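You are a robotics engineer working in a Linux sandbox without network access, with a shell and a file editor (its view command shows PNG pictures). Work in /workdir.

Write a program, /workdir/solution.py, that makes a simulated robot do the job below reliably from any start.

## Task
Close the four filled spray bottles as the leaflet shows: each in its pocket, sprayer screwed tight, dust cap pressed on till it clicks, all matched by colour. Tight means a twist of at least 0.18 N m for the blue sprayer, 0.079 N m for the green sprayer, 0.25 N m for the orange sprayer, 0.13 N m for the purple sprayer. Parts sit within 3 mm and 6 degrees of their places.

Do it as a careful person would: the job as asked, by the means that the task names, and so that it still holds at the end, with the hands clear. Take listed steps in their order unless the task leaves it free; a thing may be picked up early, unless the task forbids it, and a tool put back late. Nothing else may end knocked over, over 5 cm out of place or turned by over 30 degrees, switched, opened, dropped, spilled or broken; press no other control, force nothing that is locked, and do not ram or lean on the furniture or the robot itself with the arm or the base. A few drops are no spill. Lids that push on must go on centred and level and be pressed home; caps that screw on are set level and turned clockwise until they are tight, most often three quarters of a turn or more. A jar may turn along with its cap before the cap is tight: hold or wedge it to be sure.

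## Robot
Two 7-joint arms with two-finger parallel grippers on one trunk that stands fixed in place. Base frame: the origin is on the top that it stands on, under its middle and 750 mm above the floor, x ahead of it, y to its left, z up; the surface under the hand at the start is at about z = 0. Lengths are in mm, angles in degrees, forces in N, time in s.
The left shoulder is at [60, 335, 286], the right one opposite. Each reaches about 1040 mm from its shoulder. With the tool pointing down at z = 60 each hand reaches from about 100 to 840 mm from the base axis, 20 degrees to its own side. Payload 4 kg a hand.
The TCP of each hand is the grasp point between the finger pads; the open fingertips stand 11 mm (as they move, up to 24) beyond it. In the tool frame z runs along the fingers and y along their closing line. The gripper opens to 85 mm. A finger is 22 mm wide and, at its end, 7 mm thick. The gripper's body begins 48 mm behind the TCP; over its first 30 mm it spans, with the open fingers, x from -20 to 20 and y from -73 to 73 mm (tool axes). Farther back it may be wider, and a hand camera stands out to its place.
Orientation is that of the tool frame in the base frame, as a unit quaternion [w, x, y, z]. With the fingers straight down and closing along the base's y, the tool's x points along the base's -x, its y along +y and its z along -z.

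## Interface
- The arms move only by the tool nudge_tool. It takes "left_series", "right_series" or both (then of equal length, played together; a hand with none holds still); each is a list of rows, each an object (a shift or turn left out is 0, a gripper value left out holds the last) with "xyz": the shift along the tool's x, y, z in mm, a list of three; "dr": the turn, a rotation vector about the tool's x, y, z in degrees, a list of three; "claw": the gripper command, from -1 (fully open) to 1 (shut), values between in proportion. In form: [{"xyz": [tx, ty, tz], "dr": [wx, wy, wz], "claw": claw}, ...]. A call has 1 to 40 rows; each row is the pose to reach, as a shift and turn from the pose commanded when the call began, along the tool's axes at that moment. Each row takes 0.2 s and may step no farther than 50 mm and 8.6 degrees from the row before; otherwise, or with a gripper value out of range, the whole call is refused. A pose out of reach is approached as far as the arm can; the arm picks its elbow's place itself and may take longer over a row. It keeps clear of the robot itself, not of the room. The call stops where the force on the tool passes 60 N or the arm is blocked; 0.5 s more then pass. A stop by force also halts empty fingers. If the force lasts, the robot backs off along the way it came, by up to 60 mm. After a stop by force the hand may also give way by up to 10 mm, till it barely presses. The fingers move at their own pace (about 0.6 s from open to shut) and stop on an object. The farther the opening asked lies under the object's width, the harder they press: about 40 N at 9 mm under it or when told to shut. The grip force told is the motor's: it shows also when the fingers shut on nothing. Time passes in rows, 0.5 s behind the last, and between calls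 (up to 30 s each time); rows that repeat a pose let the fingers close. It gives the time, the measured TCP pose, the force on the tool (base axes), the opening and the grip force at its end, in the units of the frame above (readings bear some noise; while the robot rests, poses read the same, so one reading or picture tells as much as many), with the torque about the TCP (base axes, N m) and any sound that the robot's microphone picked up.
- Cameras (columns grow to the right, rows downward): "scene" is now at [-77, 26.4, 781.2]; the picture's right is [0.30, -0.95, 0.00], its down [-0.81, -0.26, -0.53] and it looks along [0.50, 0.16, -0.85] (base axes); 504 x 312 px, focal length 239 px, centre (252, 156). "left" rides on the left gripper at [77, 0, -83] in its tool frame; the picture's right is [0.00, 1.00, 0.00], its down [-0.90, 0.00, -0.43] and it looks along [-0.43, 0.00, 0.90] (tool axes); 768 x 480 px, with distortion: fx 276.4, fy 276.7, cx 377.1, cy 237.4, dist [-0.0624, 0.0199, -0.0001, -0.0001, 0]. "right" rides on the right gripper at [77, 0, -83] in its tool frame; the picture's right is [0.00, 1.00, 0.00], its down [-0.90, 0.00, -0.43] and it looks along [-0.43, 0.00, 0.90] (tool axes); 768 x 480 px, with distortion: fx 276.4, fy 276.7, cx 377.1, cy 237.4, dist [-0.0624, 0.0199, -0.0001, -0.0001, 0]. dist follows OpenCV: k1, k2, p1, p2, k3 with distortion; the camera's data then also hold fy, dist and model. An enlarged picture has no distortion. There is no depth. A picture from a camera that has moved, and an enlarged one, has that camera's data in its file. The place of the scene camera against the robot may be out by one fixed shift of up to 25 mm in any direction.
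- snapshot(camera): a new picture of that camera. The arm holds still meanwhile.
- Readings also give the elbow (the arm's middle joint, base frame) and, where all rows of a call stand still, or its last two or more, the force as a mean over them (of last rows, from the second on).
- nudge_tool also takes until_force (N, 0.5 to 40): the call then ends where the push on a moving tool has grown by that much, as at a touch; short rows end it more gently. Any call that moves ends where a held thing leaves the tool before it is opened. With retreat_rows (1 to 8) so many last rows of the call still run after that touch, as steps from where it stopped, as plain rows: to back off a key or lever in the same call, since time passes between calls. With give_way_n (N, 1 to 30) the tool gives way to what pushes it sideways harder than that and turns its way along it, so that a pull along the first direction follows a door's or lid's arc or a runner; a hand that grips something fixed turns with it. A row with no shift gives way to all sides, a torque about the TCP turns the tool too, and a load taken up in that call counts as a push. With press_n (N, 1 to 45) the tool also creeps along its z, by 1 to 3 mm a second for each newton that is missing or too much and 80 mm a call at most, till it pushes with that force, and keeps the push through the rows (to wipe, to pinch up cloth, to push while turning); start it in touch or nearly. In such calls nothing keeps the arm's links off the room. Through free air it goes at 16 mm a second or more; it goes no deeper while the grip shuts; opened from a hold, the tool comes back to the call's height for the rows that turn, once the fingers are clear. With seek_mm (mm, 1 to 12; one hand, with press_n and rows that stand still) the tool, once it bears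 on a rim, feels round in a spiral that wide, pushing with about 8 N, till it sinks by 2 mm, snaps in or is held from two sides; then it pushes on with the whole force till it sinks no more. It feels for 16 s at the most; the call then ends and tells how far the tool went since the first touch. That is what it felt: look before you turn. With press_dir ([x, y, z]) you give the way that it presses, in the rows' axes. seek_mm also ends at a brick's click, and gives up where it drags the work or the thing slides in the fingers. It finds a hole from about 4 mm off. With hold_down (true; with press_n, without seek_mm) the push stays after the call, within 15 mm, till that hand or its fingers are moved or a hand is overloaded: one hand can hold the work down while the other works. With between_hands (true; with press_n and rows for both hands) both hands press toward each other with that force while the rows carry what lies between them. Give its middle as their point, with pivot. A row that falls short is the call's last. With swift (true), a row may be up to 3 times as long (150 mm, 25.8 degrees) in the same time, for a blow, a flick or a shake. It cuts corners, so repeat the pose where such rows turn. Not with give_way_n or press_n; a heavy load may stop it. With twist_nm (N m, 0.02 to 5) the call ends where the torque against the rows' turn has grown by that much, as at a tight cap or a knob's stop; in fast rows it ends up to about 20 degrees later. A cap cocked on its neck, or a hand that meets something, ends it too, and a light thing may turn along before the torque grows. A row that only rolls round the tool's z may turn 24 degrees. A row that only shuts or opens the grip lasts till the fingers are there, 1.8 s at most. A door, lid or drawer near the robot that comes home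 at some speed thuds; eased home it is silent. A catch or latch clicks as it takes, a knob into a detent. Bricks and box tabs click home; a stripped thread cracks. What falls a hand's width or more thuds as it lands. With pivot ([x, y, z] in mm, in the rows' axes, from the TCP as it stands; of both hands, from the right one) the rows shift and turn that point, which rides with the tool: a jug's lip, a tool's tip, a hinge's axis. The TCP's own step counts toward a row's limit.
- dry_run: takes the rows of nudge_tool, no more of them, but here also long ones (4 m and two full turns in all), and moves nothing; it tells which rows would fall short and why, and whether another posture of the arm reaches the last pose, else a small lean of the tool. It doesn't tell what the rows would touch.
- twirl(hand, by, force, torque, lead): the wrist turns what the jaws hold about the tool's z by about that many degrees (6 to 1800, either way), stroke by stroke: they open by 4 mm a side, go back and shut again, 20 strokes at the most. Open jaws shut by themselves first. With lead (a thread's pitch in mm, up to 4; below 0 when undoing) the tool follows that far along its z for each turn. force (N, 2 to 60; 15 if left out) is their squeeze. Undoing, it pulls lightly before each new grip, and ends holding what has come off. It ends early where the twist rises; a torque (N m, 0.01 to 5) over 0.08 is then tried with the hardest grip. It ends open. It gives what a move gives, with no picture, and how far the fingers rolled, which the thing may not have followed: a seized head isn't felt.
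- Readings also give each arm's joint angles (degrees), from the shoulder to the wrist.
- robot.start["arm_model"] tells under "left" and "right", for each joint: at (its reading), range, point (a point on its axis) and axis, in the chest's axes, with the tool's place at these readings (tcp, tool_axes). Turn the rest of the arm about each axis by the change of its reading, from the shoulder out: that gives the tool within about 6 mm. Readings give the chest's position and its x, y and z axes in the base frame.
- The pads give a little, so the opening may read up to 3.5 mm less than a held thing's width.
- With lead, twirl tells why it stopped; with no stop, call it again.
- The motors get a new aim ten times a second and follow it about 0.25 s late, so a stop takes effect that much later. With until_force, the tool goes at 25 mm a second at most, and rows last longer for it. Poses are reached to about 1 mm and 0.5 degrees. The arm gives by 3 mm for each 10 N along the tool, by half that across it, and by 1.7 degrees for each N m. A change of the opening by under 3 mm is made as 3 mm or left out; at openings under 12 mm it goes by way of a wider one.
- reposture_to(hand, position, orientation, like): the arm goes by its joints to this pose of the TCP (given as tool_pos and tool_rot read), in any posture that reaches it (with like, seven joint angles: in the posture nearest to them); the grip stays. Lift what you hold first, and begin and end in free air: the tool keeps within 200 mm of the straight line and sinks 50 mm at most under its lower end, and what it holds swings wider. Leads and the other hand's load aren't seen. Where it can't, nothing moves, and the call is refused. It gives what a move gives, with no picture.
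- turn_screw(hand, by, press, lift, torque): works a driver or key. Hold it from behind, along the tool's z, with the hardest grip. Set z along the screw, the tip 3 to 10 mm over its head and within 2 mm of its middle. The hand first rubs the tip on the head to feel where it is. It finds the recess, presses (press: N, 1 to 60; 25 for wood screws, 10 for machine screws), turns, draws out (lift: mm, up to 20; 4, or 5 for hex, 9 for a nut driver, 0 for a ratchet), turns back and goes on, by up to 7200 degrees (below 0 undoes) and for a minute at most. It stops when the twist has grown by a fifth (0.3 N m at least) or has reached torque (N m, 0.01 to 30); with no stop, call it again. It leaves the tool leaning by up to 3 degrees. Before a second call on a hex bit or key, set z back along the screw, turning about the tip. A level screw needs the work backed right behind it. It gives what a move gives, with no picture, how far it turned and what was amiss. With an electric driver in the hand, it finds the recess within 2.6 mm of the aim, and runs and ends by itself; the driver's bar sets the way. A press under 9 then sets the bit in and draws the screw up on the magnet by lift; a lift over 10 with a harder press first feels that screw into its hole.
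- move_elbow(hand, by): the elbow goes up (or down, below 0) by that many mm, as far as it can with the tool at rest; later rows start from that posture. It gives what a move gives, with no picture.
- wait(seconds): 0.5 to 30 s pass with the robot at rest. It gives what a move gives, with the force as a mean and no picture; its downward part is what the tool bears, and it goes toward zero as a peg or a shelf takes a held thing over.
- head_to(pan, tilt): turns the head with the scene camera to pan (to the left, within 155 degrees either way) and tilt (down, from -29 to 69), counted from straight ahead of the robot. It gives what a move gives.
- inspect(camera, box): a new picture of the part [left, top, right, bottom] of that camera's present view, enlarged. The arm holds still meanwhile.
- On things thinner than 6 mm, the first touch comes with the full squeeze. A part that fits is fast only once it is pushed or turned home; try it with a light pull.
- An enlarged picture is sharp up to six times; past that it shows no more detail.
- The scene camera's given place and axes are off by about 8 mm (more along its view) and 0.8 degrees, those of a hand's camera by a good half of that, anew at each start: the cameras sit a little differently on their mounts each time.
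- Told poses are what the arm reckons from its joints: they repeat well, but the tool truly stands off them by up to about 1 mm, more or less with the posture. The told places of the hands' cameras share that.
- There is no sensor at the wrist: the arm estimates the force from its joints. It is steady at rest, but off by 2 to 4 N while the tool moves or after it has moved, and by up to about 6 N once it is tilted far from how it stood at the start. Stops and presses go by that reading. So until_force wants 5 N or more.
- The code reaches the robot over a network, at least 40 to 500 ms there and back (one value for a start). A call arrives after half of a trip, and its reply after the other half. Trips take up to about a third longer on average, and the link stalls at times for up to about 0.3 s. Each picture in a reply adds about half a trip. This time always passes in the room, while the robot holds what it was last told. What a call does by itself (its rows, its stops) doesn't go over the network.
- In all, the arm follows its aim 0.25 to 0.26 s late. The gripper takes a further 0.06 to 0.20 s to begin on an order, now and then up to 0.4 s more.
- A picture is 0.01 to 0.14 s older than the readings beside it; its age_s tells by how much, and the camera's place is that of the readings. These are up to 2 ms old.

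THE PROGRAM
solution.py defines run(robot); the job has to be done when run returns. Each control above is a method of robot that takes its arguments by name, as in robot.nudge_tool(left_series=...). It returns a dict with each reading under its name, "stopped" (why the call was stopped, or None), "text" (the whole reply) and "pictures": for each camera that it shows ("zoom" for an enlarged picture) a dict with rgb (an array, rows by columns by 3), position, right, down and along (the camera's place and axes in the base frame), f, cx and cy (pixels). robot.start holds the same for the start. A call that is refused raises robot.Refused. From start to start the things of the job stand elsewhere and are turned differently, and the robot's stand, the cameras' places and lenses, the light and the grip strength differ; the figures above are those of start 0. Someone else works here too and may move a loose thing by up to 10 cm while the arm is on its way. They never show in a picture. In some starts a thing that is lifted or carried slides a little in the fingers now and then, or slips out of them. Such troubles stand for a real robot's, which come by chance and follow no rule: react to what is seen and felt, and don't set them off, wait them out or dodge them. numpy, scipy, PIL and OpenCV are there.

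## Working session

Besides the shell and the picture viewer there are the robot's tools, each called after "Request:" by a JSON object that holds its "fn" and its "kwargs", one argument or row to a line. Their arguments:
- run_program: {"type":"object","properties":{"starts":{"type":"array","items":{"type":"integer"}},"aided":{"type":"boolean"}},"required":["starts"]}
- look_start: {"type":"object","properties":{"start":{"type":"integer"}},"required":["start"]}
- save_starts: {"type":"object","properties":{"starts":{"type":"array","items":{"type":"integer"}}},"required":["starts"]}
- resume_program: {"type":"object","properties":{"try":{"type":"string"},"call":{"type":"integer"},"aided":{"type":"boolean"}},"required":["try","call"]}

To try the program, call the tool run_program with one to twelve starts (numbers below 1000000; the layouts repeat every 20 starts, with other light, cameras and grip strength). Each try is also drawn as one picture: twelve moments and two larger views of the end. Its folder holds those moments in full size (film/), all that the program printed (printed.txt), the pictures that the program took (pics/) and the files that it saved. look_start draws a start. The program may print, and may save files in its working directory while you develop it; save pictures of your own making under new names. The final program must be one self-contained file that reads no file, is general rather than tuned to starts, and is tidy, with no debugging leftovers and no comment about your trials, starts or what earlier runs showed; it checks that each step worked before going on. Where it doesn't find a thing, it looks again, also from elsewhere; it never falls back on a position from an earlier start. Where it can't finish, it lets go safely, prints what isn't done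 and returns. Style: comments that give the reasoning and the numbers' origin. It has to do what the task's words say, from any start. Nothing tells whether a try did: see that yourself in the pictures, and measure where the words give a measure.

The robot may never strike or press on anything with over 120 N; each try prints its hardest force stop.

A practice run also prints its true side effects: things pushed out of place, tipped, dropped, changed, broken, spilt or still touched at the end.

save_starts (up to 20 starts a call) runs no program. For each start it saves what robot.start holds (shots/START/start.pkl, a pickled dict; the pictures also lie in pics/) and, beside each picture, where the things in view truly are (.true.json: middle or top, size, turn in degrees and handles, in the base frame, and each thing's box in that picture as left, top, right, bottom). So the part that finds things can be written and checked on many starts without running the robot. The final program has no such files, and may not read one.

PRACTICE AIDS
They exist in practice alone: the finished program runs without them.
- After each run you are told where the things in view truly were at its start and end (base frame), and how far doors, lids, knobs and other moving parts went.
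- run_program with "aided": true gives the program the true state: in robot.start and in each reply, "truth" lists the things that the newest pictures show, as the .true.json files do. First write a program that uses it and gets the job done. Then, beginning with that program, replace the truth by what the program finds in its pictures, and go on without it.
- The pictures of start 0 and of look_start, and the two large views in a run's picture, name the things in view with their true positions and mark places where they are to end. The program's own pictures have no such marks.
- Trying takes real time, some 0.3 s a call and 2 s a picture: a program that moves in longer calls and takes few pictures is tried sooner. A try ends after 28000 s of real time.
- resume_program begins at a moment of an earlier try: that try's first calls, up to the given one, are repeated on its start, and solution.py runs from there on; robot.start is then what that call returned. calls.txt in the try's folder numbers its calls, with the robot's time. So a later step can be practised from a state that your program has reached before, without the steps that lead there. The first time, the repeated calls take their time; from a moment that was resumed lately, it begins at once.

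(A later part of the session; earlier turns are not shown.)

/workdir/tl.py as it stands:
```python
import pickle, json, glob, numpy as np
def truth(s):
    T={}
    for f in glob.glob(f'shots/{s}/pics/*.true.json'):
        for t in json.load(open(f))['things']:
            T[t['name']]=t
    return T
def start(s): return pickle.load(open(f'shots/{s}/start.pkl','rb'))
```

View /workdir/pics/scenes.png

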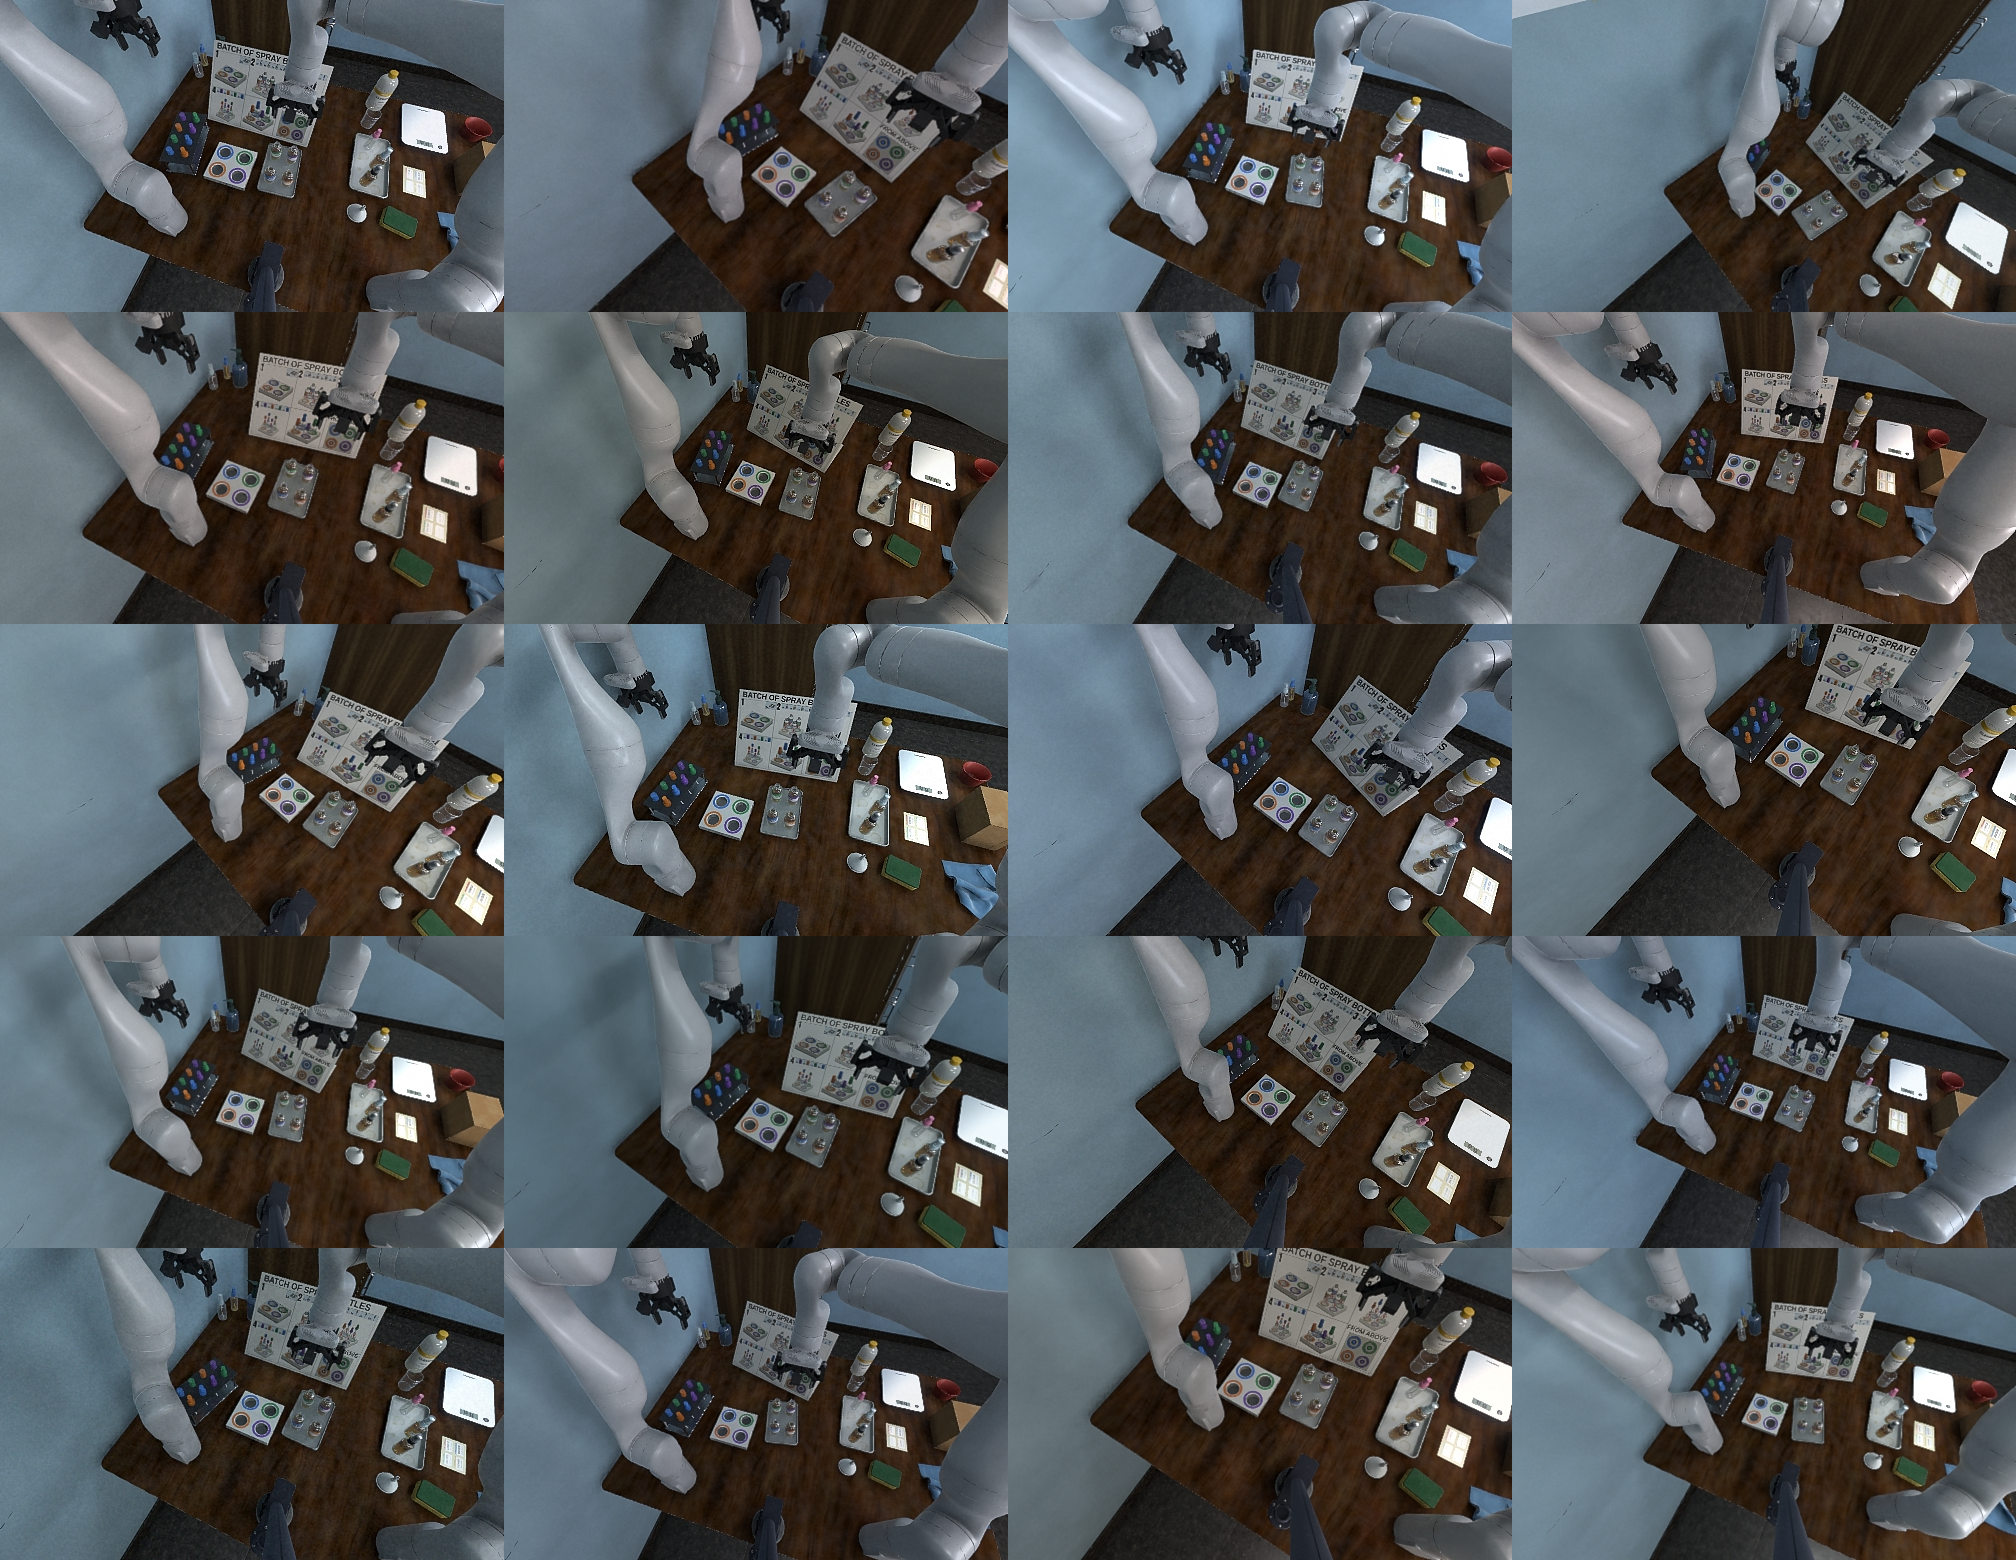

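```bash
cd /workdir; python3 -c "
from tl import *
names=set()
for s in range(20):
    d=start(s);T=truth(s)
    names|=set(T)
    print('---',s,d['left_tool_pos'],d['right_tool_pos'],d['chest position'],d['head pan, tilt'],d['left_joint angles'],d['right_joint angles'])
    f=lambda n: (tuple(int(v) for v in T[n]['centre'][:2]) if n in T else None)
    print('  tray',f('filled bottle tray'),T.get('filled bottle tray',{}).get('yaw'),[f(n+' cleaner bottle') for n in ('fresh','mint','orange','lavender')])
    print('  spr',[f(n+' sprayer') for n in ('blue','green','orange','purple')],'cap',[f(n+' dust cap') for n in ('blue','green','orange','purple')])
print(names)
T=truth(1)
for n in T:
    if 'cleaner' not in n and 'sprayer' not in n: print(T[n])
"
```

```text
--- 0 [385.6, 494.1, 370.0] [373.0, 51.6, 268.5] [-0.1, -0.1, 285.8] [17.7, 58.3] [5.1, 7.3, 37.5, 88.3, -4.5, 85.9, -147.6] [51.5, 26.8, 1.6, 78.5, -0.7, 74.6, 130.2]
  tray (350, 48) -86.0 [(300, 75), (397, 81), (303, 15), (401, 21)]
  spr [(308, 376), (406, 393), (259, 367), (357, 384)] cap [(250, 416), (299, 425), (348, 434), (397, 442)]
--- 1 [499.6, 565.6, 273.6] [371.8, 56.1, 344.1] [-0.1, 0.1, 285.8] [43.3, 59.3] [-7.9, 29.3, 33.9, 77.6, -16.2, 77.8, -138.2] [52.3, 25.6, 2.5, 66.6, -1.2, 87.8, 130.0]
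  tray None None [(265, 120), (361, 104), (254, 61), (350, 44)]
  spr [(249, 453), (347, 433), (201, 464), (298, 443)] cap [None, None, (309, 492), (358, 482)]
--- 2 [358.8, 514.8, 348.1] [371.2, 63.6, 266.1] [0.1, -0.1, 285.8] [22.3, 56.9] [-7.6, 5.2, 27.2, 93.9, -2.5, 81.3, -144.8] [52.1, 28.0, 0.9, 77.0, -0.3, 74.9, 128.7]
  tray (383, 37) -78.0 [(330, 56), (425, 76), (342, -3), (437, 17)]
  spr [(315, 388), (415, 400), (266, 382), (365, 394)] cap [(260, 432), (309, 438), (359, 444), (409, 450)]
--- 3 [447.8, 490.1, 291.2] [374.0, 38.2, 240.0] [-0.1, 0.1, 285.8] [44.7, 55.9] [17.8, 22.2, 58.1, 91.5, -19.3, 77.1, -137.2] [49.7, 26.9, 0.4, 84.0, -0.2, 69.2, 130.8]
  tray (256, 83) -105.0 [(217, 124), (311, 99), (202, 66), (296, 41)]
  spr [None, (308, 470), None, None] cap [None, None, None, (294, 518)]
--- 4 [358.9, 482.7, 363.0] [375.3, 27.7, 301.0] [0.0, 0.0, 285.8] [24.6, 57.8] [-4.9, 2.7, 23.8, 93.6, -1.1, 83.9, -151.2] [50.9, 23.5, 3.7, 77.7, -1.5, 78.8, 132.9]
  tray None None [(286, 115), (384, 121), (290, 55), (387, 61)]
  spr [(259, 459), (358, 469), (209, 454), (309, 464)] cap [(204, 504), (254, 509), (304, 514), (354, 519)]
--- 5 [426.9, 460.4, 344.0] [372.1, 56.4, 240.1] [-0.1, 0.1, 285.7] [24.8, 57.6] [22.2, 13.8, 54.0, 89.0, -11.0, 82.9, -147.8] [50.7, 28.4, -0.2, 81.3, 0.1, 70.2, 129.0]
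  tray (348, 22) -84.0 [(297, 47), (394, 57), (303, -12), (400, -3)]
  spr [(316, 380), (413, 401), (267, 369), (364, 390)] cap [(256, 418), (305, 429), (354, 439), (403, 449)]
--- 6 [415.0, 470.1, 328.5] [373.5, 45.5, 272.7] [0.1, -0.2, 285.8] [25.4, 58.4] [20.4, 12.7, 53.0, 92.8, -10.3, 79.6, -146.1] [50.2, 26.1, 0.3, 78.9, -0.1, 75.0, 130.1]
  tray (330, 59) -91.0 [(282, 90), (379, 88), (281, 30), (378, 28)]
  spr [(265, 404), (363, 428), (217, 393), (314, 416)] cap [None, (254, 453), (302, 465), (351, 476)]
--- 7 [364.9, 535.0, 353.1] [371.9, 56.6, 316.6] [-0.2, -0.2, 285.6] [17.2, 58.9] [-10.8, 7.5, 27.2, 90.5, -3.5, 82.7, -141.6] [51.1, 26.0, 0.3, 70.9, -0.1, 83.1, 129.1]
  tray None None [(327, 100), (425, 95), (325, 40), (422, 35)]
  spr [(310, 439), (405, 471), (263, 423), (358, 455)] cap [(247, 471), (295, 486), (342, 502), (390, 518)]
--- 8 [389.5, 491.9, 301.0] [371.8, 59.0, 326.8] [0.2, -0.2, 285.8] [45.7, 55.9] [2.7, 9.4, 34.5, 98.7, -5.6, 73.4, -146.9] [51.5, 26.1, 0.7, 68.9, -0.3, 84.9, 129.1]
  tray None None [(310, 124), (407, 134), (315, 65), (412, 74)]
  spr [(287, 451), (386, 435), (238, 459), (336, 443)] cap [(246, 509), (295, 500), (344, 492), (394, 484)]
--- 9 [468.5, 587.8, 262.3] [374.8, 26.4, 284.2] [-0.2, -0.0, 285.7] [18.0, 53.1] [-17.0, 26.6, 24.1, 82.0, -10.9, 73.8, -138.1] [48.4, 23.9, 0.1, 80.3, -0.1, 75.7, 131.7]
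  tray (382, 89) -84.0 [(330, 113), (427, 124), (337, 53), (434, 64)]
  spr [(297, 451), (396, 438), (247, 457), (346, 444)] cap [None, None, (353, 494), (402, 487)]
--- 10 [372.0, 504.8, 369.7] [376.6, 2.3, 261.2] [-0.2, 0.1, 285.8] [39.5, 58.5] [-4.6, 5.9, 28.3, 89.3, -2.8, 85.6, -147.1] [45.9, 22.6, -0.3, 86.7, 0.0, 70.6, 133.7]
  tray (294, 51) -89.0 [(245, 80), (342, 81), (246, 20), (343, 21)]
  spr [(267, 413), (367, 418), (218, 410), (317, 415)] cap [(215, 460), (265, 463), (315, 465), (365, 468)]
--- 11 [372.8, 505.3, 370.4] [374.8, 32.6, 270.1] [0.1, 0.1, 285.9] [37.9, 66.9] [-0.2, 5.9, 33.4, 89.4, -3.4, 85.5, -146.5] [49.1, 25.0, 0.3, 81.1, -0.1, 73.8, 131.3]
  tray (376, 38) -88.0 [(327, 66), (424, 70), (329, 6), (426, 10)]
  spr [(281, 374), (380, 382), (231, 370), (330, 378)] cap [(227, 420), (277, 424), (327, 428), (376, 432)]
--- 12 [408.5, 499.8, 307.2] [375.6, 12.1, 369.3] [0.1, -0.2, 285.9] [18.9, 57.1] [14.8, 14.8, 52.9, 94.7, -12.1, 76.6, -139.9] [47.2, 21.1, 0.0, 68.9, 0.0, 90.1, 132.9]
  tray None None [(302, 60), (399, 68), (306, 0), (404, 8)]
  spr [(312, 420), (412, 415), (262, 423), (362, 418)] cap [(265, 473), (315, 470), (365, 468), (415, 465)]
--- 13 [430.2, 480.0, 274.3] [375.9, 15.8, 333.9] [-0.1, -0.1, 285.8] [31.7, 53.1] [3.8, 15.5, 33.8, 96.8, -9.1, 70.4, -147.9] [49.1, 21.6, 2.6, 74.5, -1.0, 83.9, 133.4]
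  tray None None [(308, 132), (406, 137), (311, 73), (408, 77)]
  spr [(287, 451), (386, 438), (237, 458), (336, 445)] cap [None, (293, 501), (343, 494), (392, 488)]
--- 14 [347.1, 521.3, 369.9] [375.3, 12.2, 312.2] [-0.1, -0.1, 285.9] [40.2, 63.4] [-16.5, 4.0, 19.2, 91.0, -1.4, 85.3, -144.3] [47.5, 21.6, 0.4, 78.4, -0.1, 79.9, 133.1]
  tray (278, 26) -91.0 [(229, 56), (327, 55), (228, -4), (326, -5)]
  spr [(195, 411), (295, 404), None, (245, 408)] cap [None, (198, 461), (248, 458), (298, 454)]
--- 15 [363.5, 510.9, 360.8] [374.4, 35.3, 342.1] [0.1, 0.1, 285.9] [21.7, 57.8] [-7.4, 5.4, 26.6, 91.3, -2.5, 83.9, -145.9] [49.9, 23.6, 1.3, 70.0, -0.5, 86.4, 131.3]
  tray None None [(303, 59), (400, 51), (298, -1), (395, -9)]
  spr [(321, 373), (421, 381), (271, 369), (371, 377)] cap [(267, 419), (317, 423), (367, 427), (417, 431)]
--- 16 [410.1, 444.9, 322.7] [371.1, 62.1, 240.1] [-0.0, -0.1, 285.8] [24.8, 61.0] [34.4, 13.2, 66.1, 95.9, -12.2, 78.8, -146.6] [50.8, 29.0, -1.1, 80.4, 0.6, 70.6, 128.1]
  tray (331, 1) -93.0 [(283, 33), (381, 29), (280, -27), (378, -31)]
  spr [(227, 352), (323, 325), (179, 365), (275, 338)] cap [None, (241, 400), (289, 386), (337, 373)]
--- 17 [432.2, 454.3, 366.6] [375.4, 26.6, 293.0] [-0.1, -0.1, 285.9] [15.5, 55.8] [4.3, 11.1, 29.0, 84.2, -5.4, 86.1, -155.4] [48.9, 23.7, 0.8, 78.9, -0.3, 77.3, 132.0]
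  tray (389, 41) -80.0 [(336, 62), (432, 79), (347, 3), (443, 20)]
  spr [(297, 408), (396, 400), (247, 412), (347, 404)] cap [(251, 462), (301, 458), (350, 454), (400, 450)]
--- 18 [393.0, 488.4, 368.4] [376.0, 23.0, 332.8] [0.0, -0.0, 285.8] [30.8, 66.5] [0.2, 7.6, 30.5, 87.8, -3.9, 85.6, -149.6] [48.9, 22.4, 1.4, 73.6, -0.5, 83.9, 132.4]
  tray None None [(230, 115), (328, 121), (234, 55), (331, 61)]
  spr [(194, 433), (293, 446), None, (244, 439)] cap [None, None, (237, 489), (286, 496)]
--- 19 [301.2, 452.9, 306.3] [376.0, 15.8, 296.3] [-0.1, 0.1, 285.6] [22.2, 60.6] [-29.9, -4.2, -2.4, 110.7, -0.2, 73.4, -152.5] [50.0, 22.5, 4.0, 80.1, -1.6, 77.5, 134.0]
  tray None None [(245, 10), (339, 33), (259, -48), (354, -25)]
  spr [(265, 370), (365, 368), (215, 371), (315, 369)] cap [(217, 421), (267, 420), (317, 419), (367, 418)]
{'orange sprayer button', 'purple sprayer', 'orange dust cap', 'lavender cleaner bottle', 'black spray button', 'pink spray button', 'filled bottle tray', 'green dust cap', 'purple sprayer button', 'green pump head', 'mint cleaner bottle', 'sprayer rack', 'dust cap', 'capping leaflet', 'blue sprayer button', 'green pump swivel', 'green sprayer', 'green sprayer button', 'capping block', 'fresh cleaner bottle', 'white spray button', 'blue sprayer', 'orange sprayer', 'blue dust cap', 'orange cleaner bottle', 'purple dust cap', 'sprayer'}
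{'name': 'orange dust cap', 'centre': [309.0, 492.0, 96.0], 'size': [20.0, 20.0, 28.0], 'yaw': -12.0, 'tilt': 0, 'foot_top_z': [82.0, 110.0]}
{'name': 'purple dust cap', 'centre': [358.0, 482.0, 96.0], 'size': [20.0, 20.0, 28.0], 'yaw': -12.0, 'tilt': 0, 'foot_top_z': [82.0, 110.0], 'box': [242, -9, 282, 33]}
{'name': 'dust cap', 'centre': [660.0, 589.0, 108.0], 'size': [20.0, 20.0, 28.0], 'yaw': -102.0, 'tilt': 0, 'foot_top_z': [94.0, 122.0], 'box': [385, 314, 403, 342]}
{'name': 'white spray button', 'centre': [660.0, 589.0, 109.0], 'handles': [[660.0, 589.0, 118.0]], 'moves': 'slides', 'axis': [0.0, 0.0, -1.0], 'now': -0.0, 'shut_open': [0.0, 6.0], 'box': [387, 319, 400, 338]}
{'name': 'green pump head', 'centre': [747.0, 499.0, 160.0], 'handles': [[747.0, 496.0, 168.0]], 'moves': 'slides', 'axis': [0.0, 0.0, -1.0], 'now': -0.0, 'shut_open': [0.0, 11.0], 'box': [302, 396, 345, 427]}
```

```bash
cd /workdir; python3 -c "
from tl import *
for s in range(20):
    T=truth(s)
    for n in ['sprayer rack','capping leaflet','capping block']:
        if n in T: print(s,T[n])
"
```

```text
3 {'name': 'capping leaflet', 'centre': [561.0, 129.0, 133.0], 'size': [420.0, 193.0, 265.0], 'yaw': -105.0, 'tilt': 0, 'foot_top_z': [0.0, 265.0], 'box': [-34, 141, 288, 495]}
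6 {'name': 'sprayer rack', 'centre': [284.0, 434.0, 43.0], 'size': [110.0, 220.0, 85.0], 'yaw': -76.0, 'tilt': 0, 'foot_top_z': [0.0, 85.0], 'box': [265, -10, 414, 170]}
9 {'name': 'sprayer rack', 'centre': [325.0, 472.0, 43.0], 'size': [110.0, 220.0, 85.0], 'yaw': -97.0, 'tilt': 0, 'foot_top_z': [0.0, 85.0], 'box': [145, -10, 315, 163]}
13 {'name': 'sprayer rack', 'centre': [315.0, 473.0, 43.0], 'size': [110.0, 220.0, 85.0], 'yaw': -97.0, 'tilt': 0, 'foot_top_z': [0.0, 85.0], 'box': [308, -10, 452, 191]}
16 {'name': 'capping leaflet', 'centre': [599.0, 124.0, 133.0], 'size': [420.0, 193.0, 265.0], 'yaw': -89.0, 'tilt': 0, 'foot_top_z': [0.0, 265.0], 'box': [-33, 227, 319, 484]}
16 {'name': 'capping block', 'centre': [252.0, 170.0, 15.0], 'size': [150.0, 150.0, 30.0], 'yaw': -90.0, 'tilt': 0, 'foot_top_z': [0.0, 30.0], 'box': [45, -12, 226, 110]}
18 {'name': 'capping leaflet', 'centre': [524.0, 158.0, 133.0], 'size': [420.0, 193.0, 265.0], 'yaw': -83.0, 'tilt': 0, 'foot_top_z': [0.0, 265.0], 'box': [-22, 165, 319, 383]}
```

Request:
{"fn": "look_start", "kwargs": {
  "start": 3
}}

```text
time: 0.0
left_tool_pos: [447.8, 490.1, 291.2]
left_tool_rot: [0.0, 0.0, 1.0, -0.002]
left_force: [0.0, 0.0, 0.0]
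left_wrist_torque: [0.0, 0.0, 0.0]
left_grip_width: 85.2
left_gripper_force: 0.0
left_joint angles: [17.8, 22.2, 58.1, 91.5, -19.3, 77.1, -137.2]
left_elbow: [219.1, 288.0, 673.0]
right_tool_pos: [374.0, 38.2, 240.0]
right_tool_rot: [0.0, 0.0, 1.0, 0.0]
right_force: [0.0, 0.0, 0.0]
right_wrist_torque: [0.0, 0.0, 0.0]
right_grip_width: 85.2
right_gripper_force: 0.0
right_joint angles: [49.7, 26.9, 0.4, 84.0, -0.2, 69.2, 130.8]
right_elbow: [186.9, -188.9, 661.0]
chest position: [-0.1, 0.1, 285.8]
chest axes: [[1.0, 0.0, 0.0], [0.0, 1.0, 0.0], [0.0, 0.0, 1.0]]
head pan, tilt: [44.7, 55.9]
pictures: runs/002_start3/pics/000_scene.png, runs/002_start3/pics/000_right.png, runs/002_start3/pics/000_left.png
```

View /workdir/runs/002_start3/pics/000_right.png

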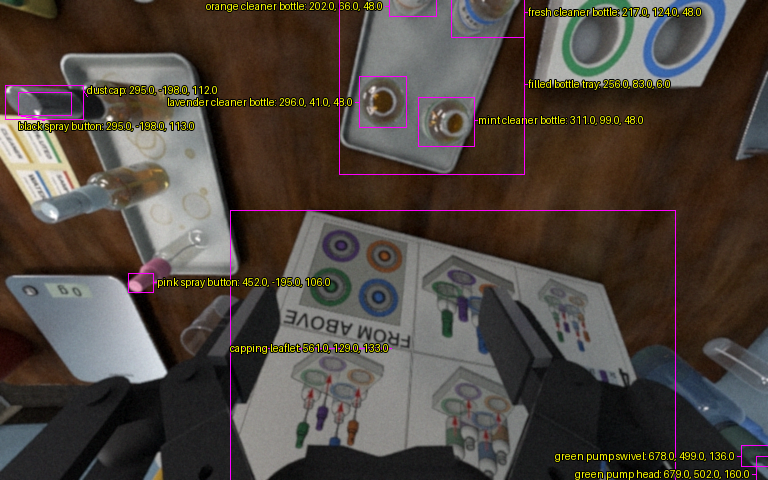

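```bash
cd /workdir; cat > lib0.py <<'E'
import numpy as np, cv2, pickle
from scipy.spatial.transform import Rotation as Rot

def quat_R(q): return Rot.from_quat([q[1],q[2],q[3],q[0]]).as_matrix()
DOWN=np.diag([-1.,1.,-1.])
def Rz(a): return Rot.from_euler('z',a,degrees=True).as_matrix()
def Ry(a): return Rot.from_euler('y',a,degrees=True).as_matrix()
def Rx(a): return Rot.from_euler('x',a,degrees=True).as_matrix()
def down(yaw=0,pitch=0): return Rz(yaw)@Ry(pitch)@DOWN
class Bot:
    def __init__(s,robot):
        s.r=robot; s.last=robot.start; s.n=0
    def pose(s,h): return np.array(s.last[h+'_tool_pos'],float),quat_R(s.last[h+'_tool_rot'])
    def note(s,res,h,tag=''):
        s.last=res
        print(tag,'t',res['time'],'pos',res[h+'_tool_pos'],'F',res[h+'_force'],'T',res[h+'_wrist_torque'],'w',res[h+'_grip_width'],'gf',res[h+'_gripper_force'],'stop',res['stopped'])
        return res
    def go(s,h,p,R=None,claw=None,step=40,astep=8,hold=0,tag='',**kw):
        p0,R0=s.pose(h)
        if R is None: R=R0
        d=R0.T@(np.array(p,float)-p0); w=Rot.from_matrix(R0.T@R).as_rotvec(degrees=True)
        n=int(max(1,np.ceil(np.linalg.norm(d)/step),np.ceil(np.linalg.norm(w)/astep)))
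        rows=[{'xyz':(d*k/n).tolist(),'dr':(w*k/n).tolist()} for k in list(range(1,n+1))+[n]*hold]
        if claw is not None:
            for r in rows: r['claw']=claw
        return s.note(s.r.nudge_tool(**{h+'_series':rows},**kw),h,tag)
    def save(s,res,name):
        pickle.dump(res,open(name+'.pkl','wb'))
    def snap(s,c,name):
        r=s.r.snapshot(camera=c); s.save(r,name); return r
    def zoom(s,c,box,name):
        r=s.r.inspect(camera=c,box=[int(b) for b in box]); s.save(r,name); return r
E
cat lib0.py > solution.py; cat >> solution.py <<'E'
def run(robot):
    b=Bot(robot)
    r=b.go('right',[300,-250,350],down(0)); print(r['text'], r.keys(), r['pictures'].keys())
    r=robot.head_to(pan=17,tilt=45); print(r['text'],r['pictures'].keys())
    b.snap('scene','a')
    r=b.zoom('scene',[170,70,350,210],'b'); print(r['text'], {k:v for k,v in r['pictures']['zoom'].items() if k!='rgb'})
    b.go('right',[330,130,230],down(0,-25))
    b.snap('right','c')
    b.zoom('right',[180,20,580,300],'d')
    b.go('right',[270,50,150],down(0,-10))
    b.snap('right','e')
    b.zoom('right',[260,60,500,300],'f')
    b.go('right',[290,210,150],down(0,0))
    b.snap('right','g')
    b.zoom('right',[260,60,500,300],'h')
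    b.go('right',[290,-100,250],down(0,0))
    b.go('left',[250,400,190],down(0,0))
    b.snap('left','i')
    b.zoom('left',[260,60,500,300],'j')
    b.go('left',[330,290,160],down(90,0))
    b.snap('left','k')
    b.zoom('left',[260,60,500,300],'l')
E
```

```text
(no output)
```

Request:
{"fn": "run_program", "kwargs": {
  "starts": [0],
  "aided": true
}}

```text
start 0: the program ran to its end; ended at 29 s after 20 calls; force stops 0; side effects: none; picture: runs/003_start0/film.png
truly, at the start (base frame, mm): fresh cleaner bottle middle [300.0, 75.0, 48.0], turned 4.0 degrees; mint cleaner bottle middle [397.0, 81.0, 48.0], turned 44.0 degrees; orange cleaner bottle middle [303.0, 15.0, 48.0], turned 84.0 degrees; lavender cleaner bottle middle [401.0, 21.0, 48.0], turned 124.0 degrees; blue sprayer middle [308.0, 376.0, 57.0], turned -80.0 degrees; blue dust cap middle [250.0, 416.0, 96.0], turned 10.0 degrees; green sprayer middle [406.0, 393.0, 57.0], turned -80.0 degrees; green dust cap middle [299.0, 425.0, 96.0], turned 10.0 degrees; orange sprayer middle [259.0, 367.0, 57.0], turned -80.0 degrees; orange dust cap middle [348.0, 434.0, 96.0], turned 10.0 degrees; purple sprayer middle [357.0, 384.0, 57.0], turned -80.0 degrees; purple dust cap middle [397.0, 442.0, 96.0], turned 10.0 degrees; filled bottle tray middle [350.0, 48.0, 6.0], turned -86.0 degrees; green sprayer button middle [406.0, 393.0, 114.0], slid to -0.0 (shut 0.0, open 6.0); purple sprayer button middle [357.0, 384.0, 114.0], slid to -0.0 (shut 0.0, open 6.0); blue sprayer button middle [308.0, 376.0, 114.0], slid to -0.0 (shut 0.0, open 6.0)
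truly, at the end (base frame, mm): fresh cleaner bottle middle [300.0, 75.0, 48.0], turned 4.0 degrees; mint cleaner bottle middle [397.0, 81.0, 48.0], turned 44.0 degrees; orange cleaner bottle middle [303.0, 15.0, 48.0], turned 84.0 degrees; lavender cleaner bottle middle [401.0, 21.0, 48.0], turned 124.0 degrees; blue sprayer middle [308.0, 376.0, 57.0], turned -80.0 degrees; blue dust cap middle [250.0, 416.0, 96.0], turned 10.0 degrees; green sprayer middle [406.0, 393.0, 57.0], turned -80.0 degrees; green dust cap middle [299.0, 425.0, 96.0], turned 10.0 degrees; orange sprayer middle [259.0, 367.0, 57.0], turned -80.0 degrees; orange dust cap middle [348.0, 434.0, 96.0], turned 10.0 degrees; purple sprayer middle [357.0, 384.0, 57.0], turned -80.0 degrees; purple dust cap middle [397.0, 442.0, 96.0], turned 10.0 degrees; blue sprayer button middle [308.0, 376.0, 114.0], slid to -0.0 (shut 0.0, open 6.0); purple sprayer button middle [357.0, 384.0, 114.0], slid to -0.0 (shut 0.0, open 6.0); green sprayer button middle [406.0, 393.0, 114.0], slid to -0.0 (shut 0.0, open 6.0); sprayer rack middle [328.0, 405.0, 43.0], turned -80.0 degrees
truly, parts that move: green sprayer button slides from 0 (shut) to 6 (open) mm: -0 at the start, -0 to -0 on the way, -0 at the end; purple sprayer button slides from 0 (shut) to 6 (open) mm: -0 at the start, -0 to -0 on the way, -0 at the end; blue sprayer button slides from 0 (shut) to 6 (open) mm: -0 at the start, -0 to -0 on the way, -0 at the end; black spray button slides from 0 (shut) to 6 (open) mm: -0 at the start, -0 to -0 on the way, -0 at the end; orange sprayer button slides from 0 (shut) to 6 (open) mm: -0 at the start, -0 to -0 on the way, -0 at the end
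]
right_force: [-0.5, -1.8, -0.7]
right_wrist_torque: [0.34, 0.08, -0.03]
right_grip_width: 85.3
right_gripper_force: 0.1
right_joint angles: [30.4, -8.6, 10.4, 106.4, 1.5, 82.0, 159.6]
right_elbow: [8.9, -365.8, 701.9]
right joints allow a turn about the tool's z of: [340.0, -20.0]
chest position: [-0.1, -0.1, 285.8]
chest axes: [[1.0, -0.0001, 0.0], [0.0001, 1.0, 0.0], [0.0, 0.0, 1.0]]
head pan, tilt: [17.7, 58.3] dict_keys(['stopped', 'text', 'time', 'left_tool_pos', 'left_tool_rot', 'left_force', 'left_wrist_torque', 'left_grip_width', 'left_gripper_force', 'left_joint angles', 'left_elbow', 'right_tool_pos', 'right_tool_rot', 'right_force', 'right_wrist_torque', 'right_grip_width', 'right_gripper_force', 'right_joint angles', 'right_elbow', "right joints allow a turn about the tool's z of", 'chest position', 'chest axes', 'head pan, tilt', 'truth', 'pictures']) dict_keys([])
time: 4.2
left_tool_pos: [385.6, 494.1, 370.0]
left_tool_rot: [0.0, -0.001, 1.0, 0.0]
left_force: [-0.2, 0.4, -0.2]
left_wrist_torque: [0.0, -0.02, 0.03]
left_grip_width: 85.3
left_gripper_force: 0.1
left_joint angles: [5.1, 7.3, 37.5, 88.3, -4.5, 85.9, -147.6]
left_elbow: [117.9, 332.1, 702.9]
right_tool_pos: [299.8, -250.0, 349.3]
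right_tool_rot: [0.001, 0.0, 1.0, 0.0]
right_force: [-0.5, -1.9, -0.7]
right_wrist_torque: [0.35, 0.08, -0.04]
right_grip_width: 85.3
right_gripper_force: 0.0
right_joint angles: [30.5, -8.5, 10.3, 106.3, 1.5, 82.0, 159.5]
right_elbow: [9.9, -365.8, 701.9]
chest position: [-0.1, -0.1, 285.8]
chest axes: [[1.0, 0.0, 0.0], [0.0, 1.0, 0.0], [0.0, 0.0, 1.0]]
head pan, tilt: [16.9, 45.1] dict_keys([])
2.23 times; it has an f, cx and cy of its own {'position': array([-58.3,  30.9, 803.7]), 'right': array([ 0.2909, -0.9567,  0.    ]), 'down': array([-0.6772, -0.2059, -0.7064]), 'along': array([ 0.6758,  0.2055, -0.7078]), 'f': 532.7, 'cx': 234.2, 'cy': 191.7, 'age_s': 0.047}
 t 8.6 pos [330.3, 129.2, 230.0] F [-1.5, -1.4, 1.0] T [0.23, 0.02, 0.19] w 85.3 gf 0.0 stop None
 t 11.7 pos [270.3, 51.5, 149.1] F [0.5, -0.7, 1.1] T [0.2, 0.17, 0.08] w 85.3 gf 0.0 stop None
 t 14.1 pos [289.8, 210.5, 151.5] F [0.3, -1.2, -1.2] T [0.18, 0.02, 0.02] w 85.3 gf 0.0 stop None
 t 17.5 pos [289.0, -101.2, 248.0] F [-0.4, 0.1, -0.6] T [0.12, -0.04, -0.09] w 85.3 gf 0.1 stop None
 t 19.8 pos [249.6, 400.5, 189.9] F [-0.2, 1.3, 1.1] T [0.02, -0.01, 0.13] w 85.3 gf 0.1 stop None
 t 27.9 pos [321.3, 302.3, 163.2] F [-0.7, 1.6, -0.3] T [-0.12, -0.22, 0.08] w 85.3 gf 0.1 stop None
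```

```bash
cd /workdir; ls -R runs/003_start0 | head -80; cat runs/003_start0/calls.txt
```

```text
runs/003_start0:
a.pkl
b.pkl
c.pkl
calls.txt
d.pkl
e.pkl
f.pkl
film
film.png
g.pkl
h.pkl
i.pkl
j.pkl
k.pkl
l.pkl
pics
printed.txt
solution.py

runs/003_start0/film:
00_0s.png
01_0s.png
02_4s.png
03_4s.png
04_12s.png
05_12s.png
06_17s.png
07_17s.png
08_28s.png
09_28s.png
10_29s.png
11_29s.png

runs/003_start0/pics:
000_left.json
000_left.png
000_right.json
000_right.png
000_scene.json
000_scene.png
003_scene.json
003_scene.png
004_zoom.json
004_zoom.png
006_right.json
006_right.png
007_zoom.json
007_zoom.png
010_right.json
010_right.png
011_zoom.json
011_zoom.png
013_right.json
013_right.png
014_zoom.json
014_zoom.png
018_left.json
018_left.png
019_zoom.json
019_zoom.png
022_left.json
022_left.png
023_zoom.json
023_zoom.png
1 2.7 s nudge_tool
2 4.2 s head_to
3 4.4 s snapshot
4 4.8 s inspect
5 8.6 s nudge_tool
6 8.9 s snapshot
7 9.2 s inspect
8 11.7 s nudge_tool
9 11.9 s snapshot
10 12.4 s inspect
11 14.1 s nudge_tool
12 14.4 s snapshot
13 14.8 s inspect
14 17.5 s nudge_tool
15 19.8 s nudge_tool
16 20.0 s snapshot
17 20.4 s inspect
18 27.9 s nudge_tool
19 28.1 s snapshot
20 28.5 s inspect
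```

View /workdir/runs/003_start0/pics/004_zoom.png

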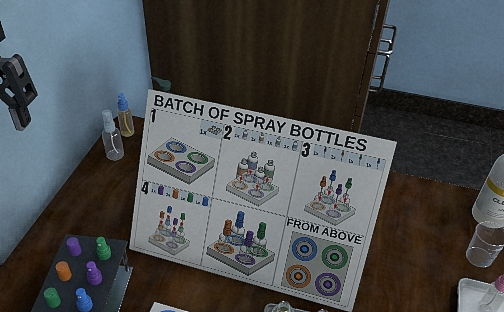

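View /workdir/runs/003_start0/pics/007_zoom.png

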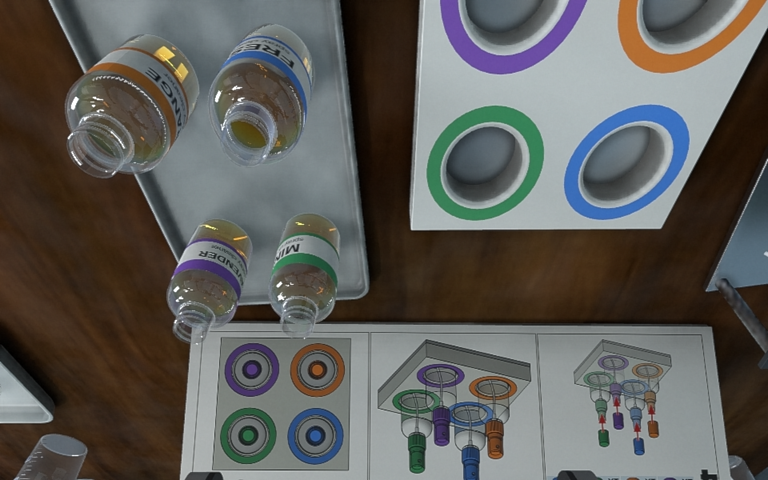

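View /workdir/runs/003_start0/pics/010_right.png

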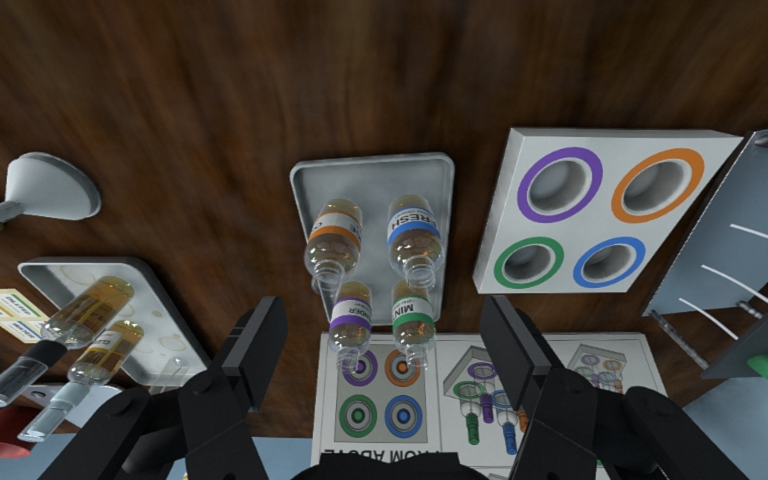

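View /workdir/runs/003_start0/pics/011_zoom.png

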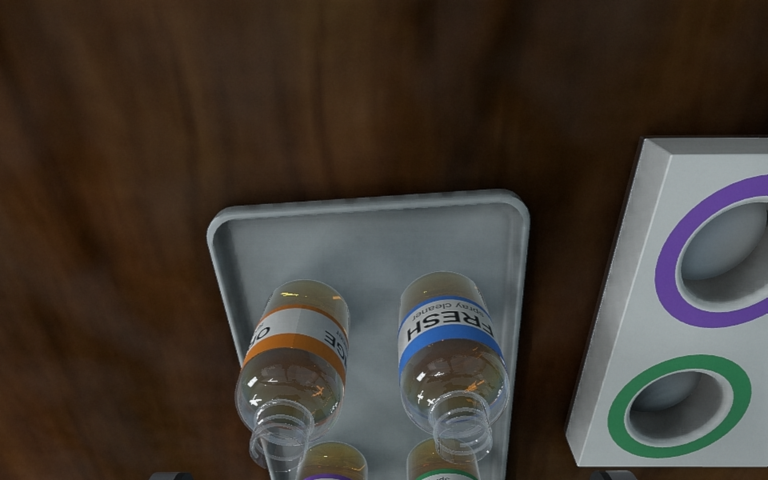

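View /workdir/runs/003_start0/pics/013_right.png

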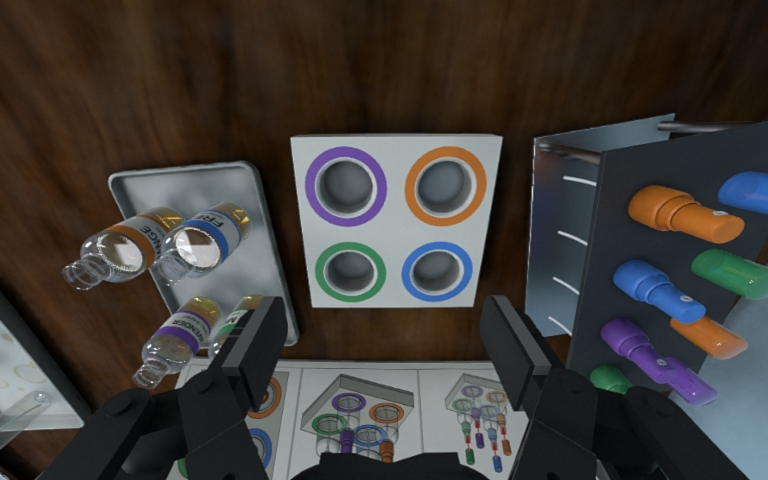

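View /workdir/runs/003_start0/pics/022_left.png

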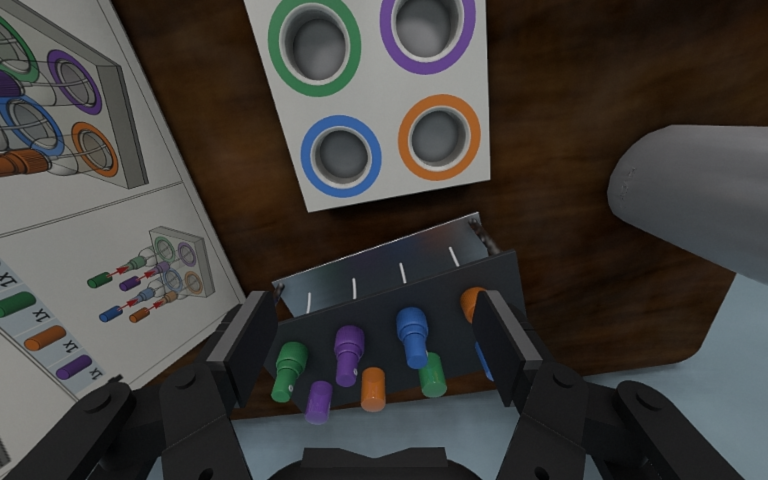

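View /workdir/runs/003_start0/pics/023_zoom.png

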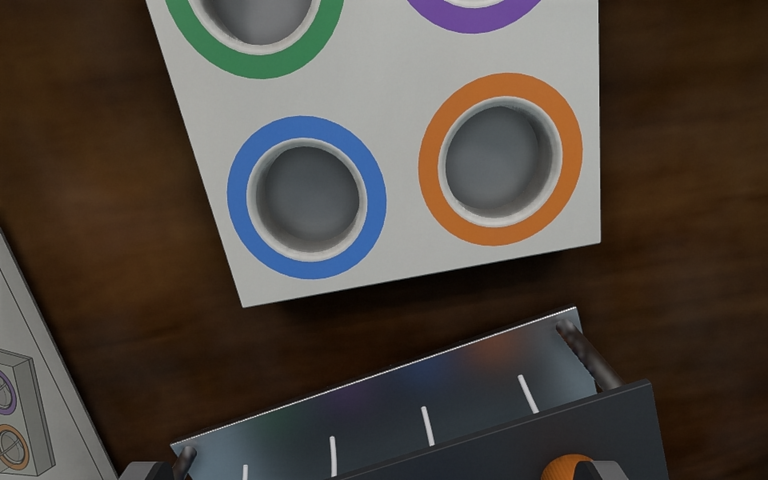

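```bash
cd /workdir; cat lib0.py > solution.py; cat >> solution.py <<'E'
def run(robot):
    b=Bot(robot)
    b.go('right',[400,130,260],down(0,-40))
    b.snap('right','c')
    b.zoom('right',[200,130,400,300],'d')
    b.zoom('right',[330,130,530,300],'d2')
    b.go('right',[330,130,330],down(0,-40))
    b.snap('right','c2')
    b.zoom('right',[250,140,500,300],'d3')
    b.go('right',[250,130,300],down(0,0))
    b.go('right',[300,200,200],down(80,0))
    b.go('right',[320,270,110],down(90,-25))
    b.snap('right','e')
    b.zoom('right',[260,150,500,300],'f')
    b.go('right',[300,200,250],down(80,0))
    b.go('right',[200,50,200],down(0,0))
    b.go('right',[230,50,90],down(0,-20))
    b.snap('right','g')
    b.zoom('right',[280,180,480,330],'h')
E
```

```text
(no output)
```

Request:
{"fn": "run_program", "kwargs": {
  "starts": [0],
  "aided": true
}}

```text
start 0: the program ran to its end; ended at 22 s after 17 calls; force stops 0; side effects: none; picture: runs/004_start0/film.png
truly, at the start (base frame, mm): fresh cleaner bottle middle [300.0, 75.0, 48.0], turned 4.0 degrees; mint cleaner bottle middle [397.0, 81.0, 48.0], turned 44.0 degrees; orange cleaner bottle middle [303.0, 15.0, 48.0], turned 84.0 degrees; lavender cleaner bottle middle [401.0, 21.0, 48.0], turned 124.0 degrees; blue sprayer middle [308.0, 376.0, 57.0], turned -80.0 degrees; blue dust cap middle [250.0, 416.0, 96.0], turned 10.0 degrees; green sprayer middle [406.0, 393.0, 57.0], turned -80.0 degrees; green dust cap middle [299.0, 425.0, 96.0], turned 10.0 degrees; orange sprayer middle [259.0, 367.0, 57.0], turned -80.0 degrees; orange dust cap middle [348.0, 434.0, 96.0], turned 10.0 degrees; purple sprayer middle [357.0, 384.0, 57.0], turned -80.0 degrees; purple dust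 cap middle [397.0, 442.0, 96.0], turned 10.0 degrees; filled bottle tray middle [350.0, 48.0, 6.0], turned -86.0 degrees; green sprayer button middle [406.0, 393.0, 114.0], slid to -0.0 (shut 0.0, open 6.0); purple sprayer button middle [357.0, 384.0, 114.0], slid to -0.0 (shut 0.0, open 6.0); blue sprayer button middle [308.0, 376.0, 114.0], slid to -0.0 (shut 0.0, open 6.0)
truly, at the end (base frame, mm): fresh cleaner bottle middle [300.0, 75.0, 48.0], turned 4.0 degrees; mint cleaner bottle middle [397.0, 81.0, 48.0], turned 44.0 degrees; orange cleaner bottle middle [303.0, 15.0, 48.0], turned 84.0 degrees; lavender cleaner bottle middle [401.0, 21.0, 48.0], turned 124.0 degrees; blue sprayer middle [308.0, 376.0, 57.0], turned -80.0 degrees; blue dust cap middle [250.0, 416.0, 96.0], turned 10.0 degrees; green sprayer middle [406.0, 393.0, 57.0], turned -80.0 degrees; green dust cap middle [299.0, 425.0, 96.0], turned 10.0 degrees; orange sprayer middle [259.0, 367.0, 57.0], turned -80.0 degrees; orange dust cap middle [348.0, 434.0, 96.0], turned 10.0 degrees; purple sprayer middle [357.0, 384.0, 57.0], turned -80.0 degrees; purple dust cap middle [397.0, 442.0, 96.0], turned 10.0 degrees; filled bottle tray middle [350.0, 48.0, 6.0], turned -86.0 degrees; capping block middle [302.0, 220.0, 15.0], turned -90.0 degrees; green sprayer button middle [406.0, 393.0, 114.0], slid to -0.0 (shut 0.0, open 6.0); purple sprayer button middle [357.0, 384.0, 114.0], slid to -0.0 (shut 0.0, open 6.0)
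truly, parts that move: green sprayer button slides from 0 (shut) to 6 (open) mm: -0 at the start, -0 to -0 on the way, -0 at the end; purple sprayer button slides from 0 (shut) to 6 (open) mm: -0 at the start, -0 to -0 on the way, -0 at the end; blue sprayer button slides from 0 (shut) to 6 (open) mm: -0 at the start, -0 to -0 on the way, -0 at the end; orange sprayer button slides from 0 (shut) to 6 (open) mm: -0 at the start, -0 to -0 on the way, -0 at the end
 t 1.8 pos [400.9, 129.9, 261.0] F [-0.9, -1.3, 2.2] T [0.05, 0.21, 0.16] w 85.3 gf 0.1 stop None
 t 4.2 pos [328.5, 129.4, 329.3] F [2.1, 0.0, 1.7] T [0.14, 0.43, 0.1] w 85.3 gf 0.1 stop None
 t 7.7 pos [251.5, 129.5, 299.5] F [1.1, -1.9, 0.0] T [0.32, 0.28, 0.18] w 85.3 gf 0.1 stop None
 t 11.4 pos [298.4, 200.8, 200.3] F [1.7, -1.7, 0.8] T [0.34, 0.16, 0.0] w 85.3 gf 0.1 stop None
 t 13.1 pos [319.2, 269.5, 109.3] F [1.1, -0.4, 1.2] T [-0.02, 0.18, 0.23] w 85.3 gf 0.1 stop None
 t 16.6 pos [301.8, 199.9, 249.3] F [-0.8, -1.4, -1.4] T [0.22, -0.12, 0.06] w 85.3 gf 0.1 stop None
 t 19.6 pos [200.1, 48.9, 199.5] F [-0.4, -1.6, -0.2] T [0.22, 0.07, -0.03] w 85.3 gf 0.1 stop None
 t 21.0 pos [229.6, 50.7, 90.7] F [0.4, -0.9, 0.4] T [0.12, 0.14, 0.28] w 85.3 gf 0.0 stop None
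```

```bash
cd /workdir; ls runs/004_start0/pics/*.png; python3 -c "
import pickle,numpy as np
from PIL import Image
L=lambda n:list(pickle.load(open(f'runs/004_start0/{n}.pkl','rb'))['pictures'].values())[0]['rgb']
ims=[L('d')[::-1,::-1],L('d2')[::-1,::-1],L('c2')[::-1,::-1],L('d3')[::-1,::-1]]
Image.fromarray(np.vstack([np.hstack(ims[:2]),np.hstack(ims[2:])])).save('pics/a.png')
ims=[L(n)[::-1,::-1] for n in 'efgh']
Image.fromarray(np.vstack([np.hstack(ims[:2]),np.hstack(ims[2:])])).save('pics/b.png')
"
```

```text
runs/004_start0/pics/000_left.png
runs/004_start0/pics/000_right.png
runs/004_start0/pics/000_scene.png
runs/004_start0/pics/002_right.png
runs/004_start0/pics/003_zoom.png
runs/004_start0/pics/004_zoom.png
runs/004_start0/pics/006_right.png
runs/004_start0/pics/007_zoom.png
runs/004_start0/pics/013_right.png
runs/004_start0/pics/014_zoom.png
runs/004_start0/pics/019_right.png
runs/004_start0/pics/020_zoom.png
```

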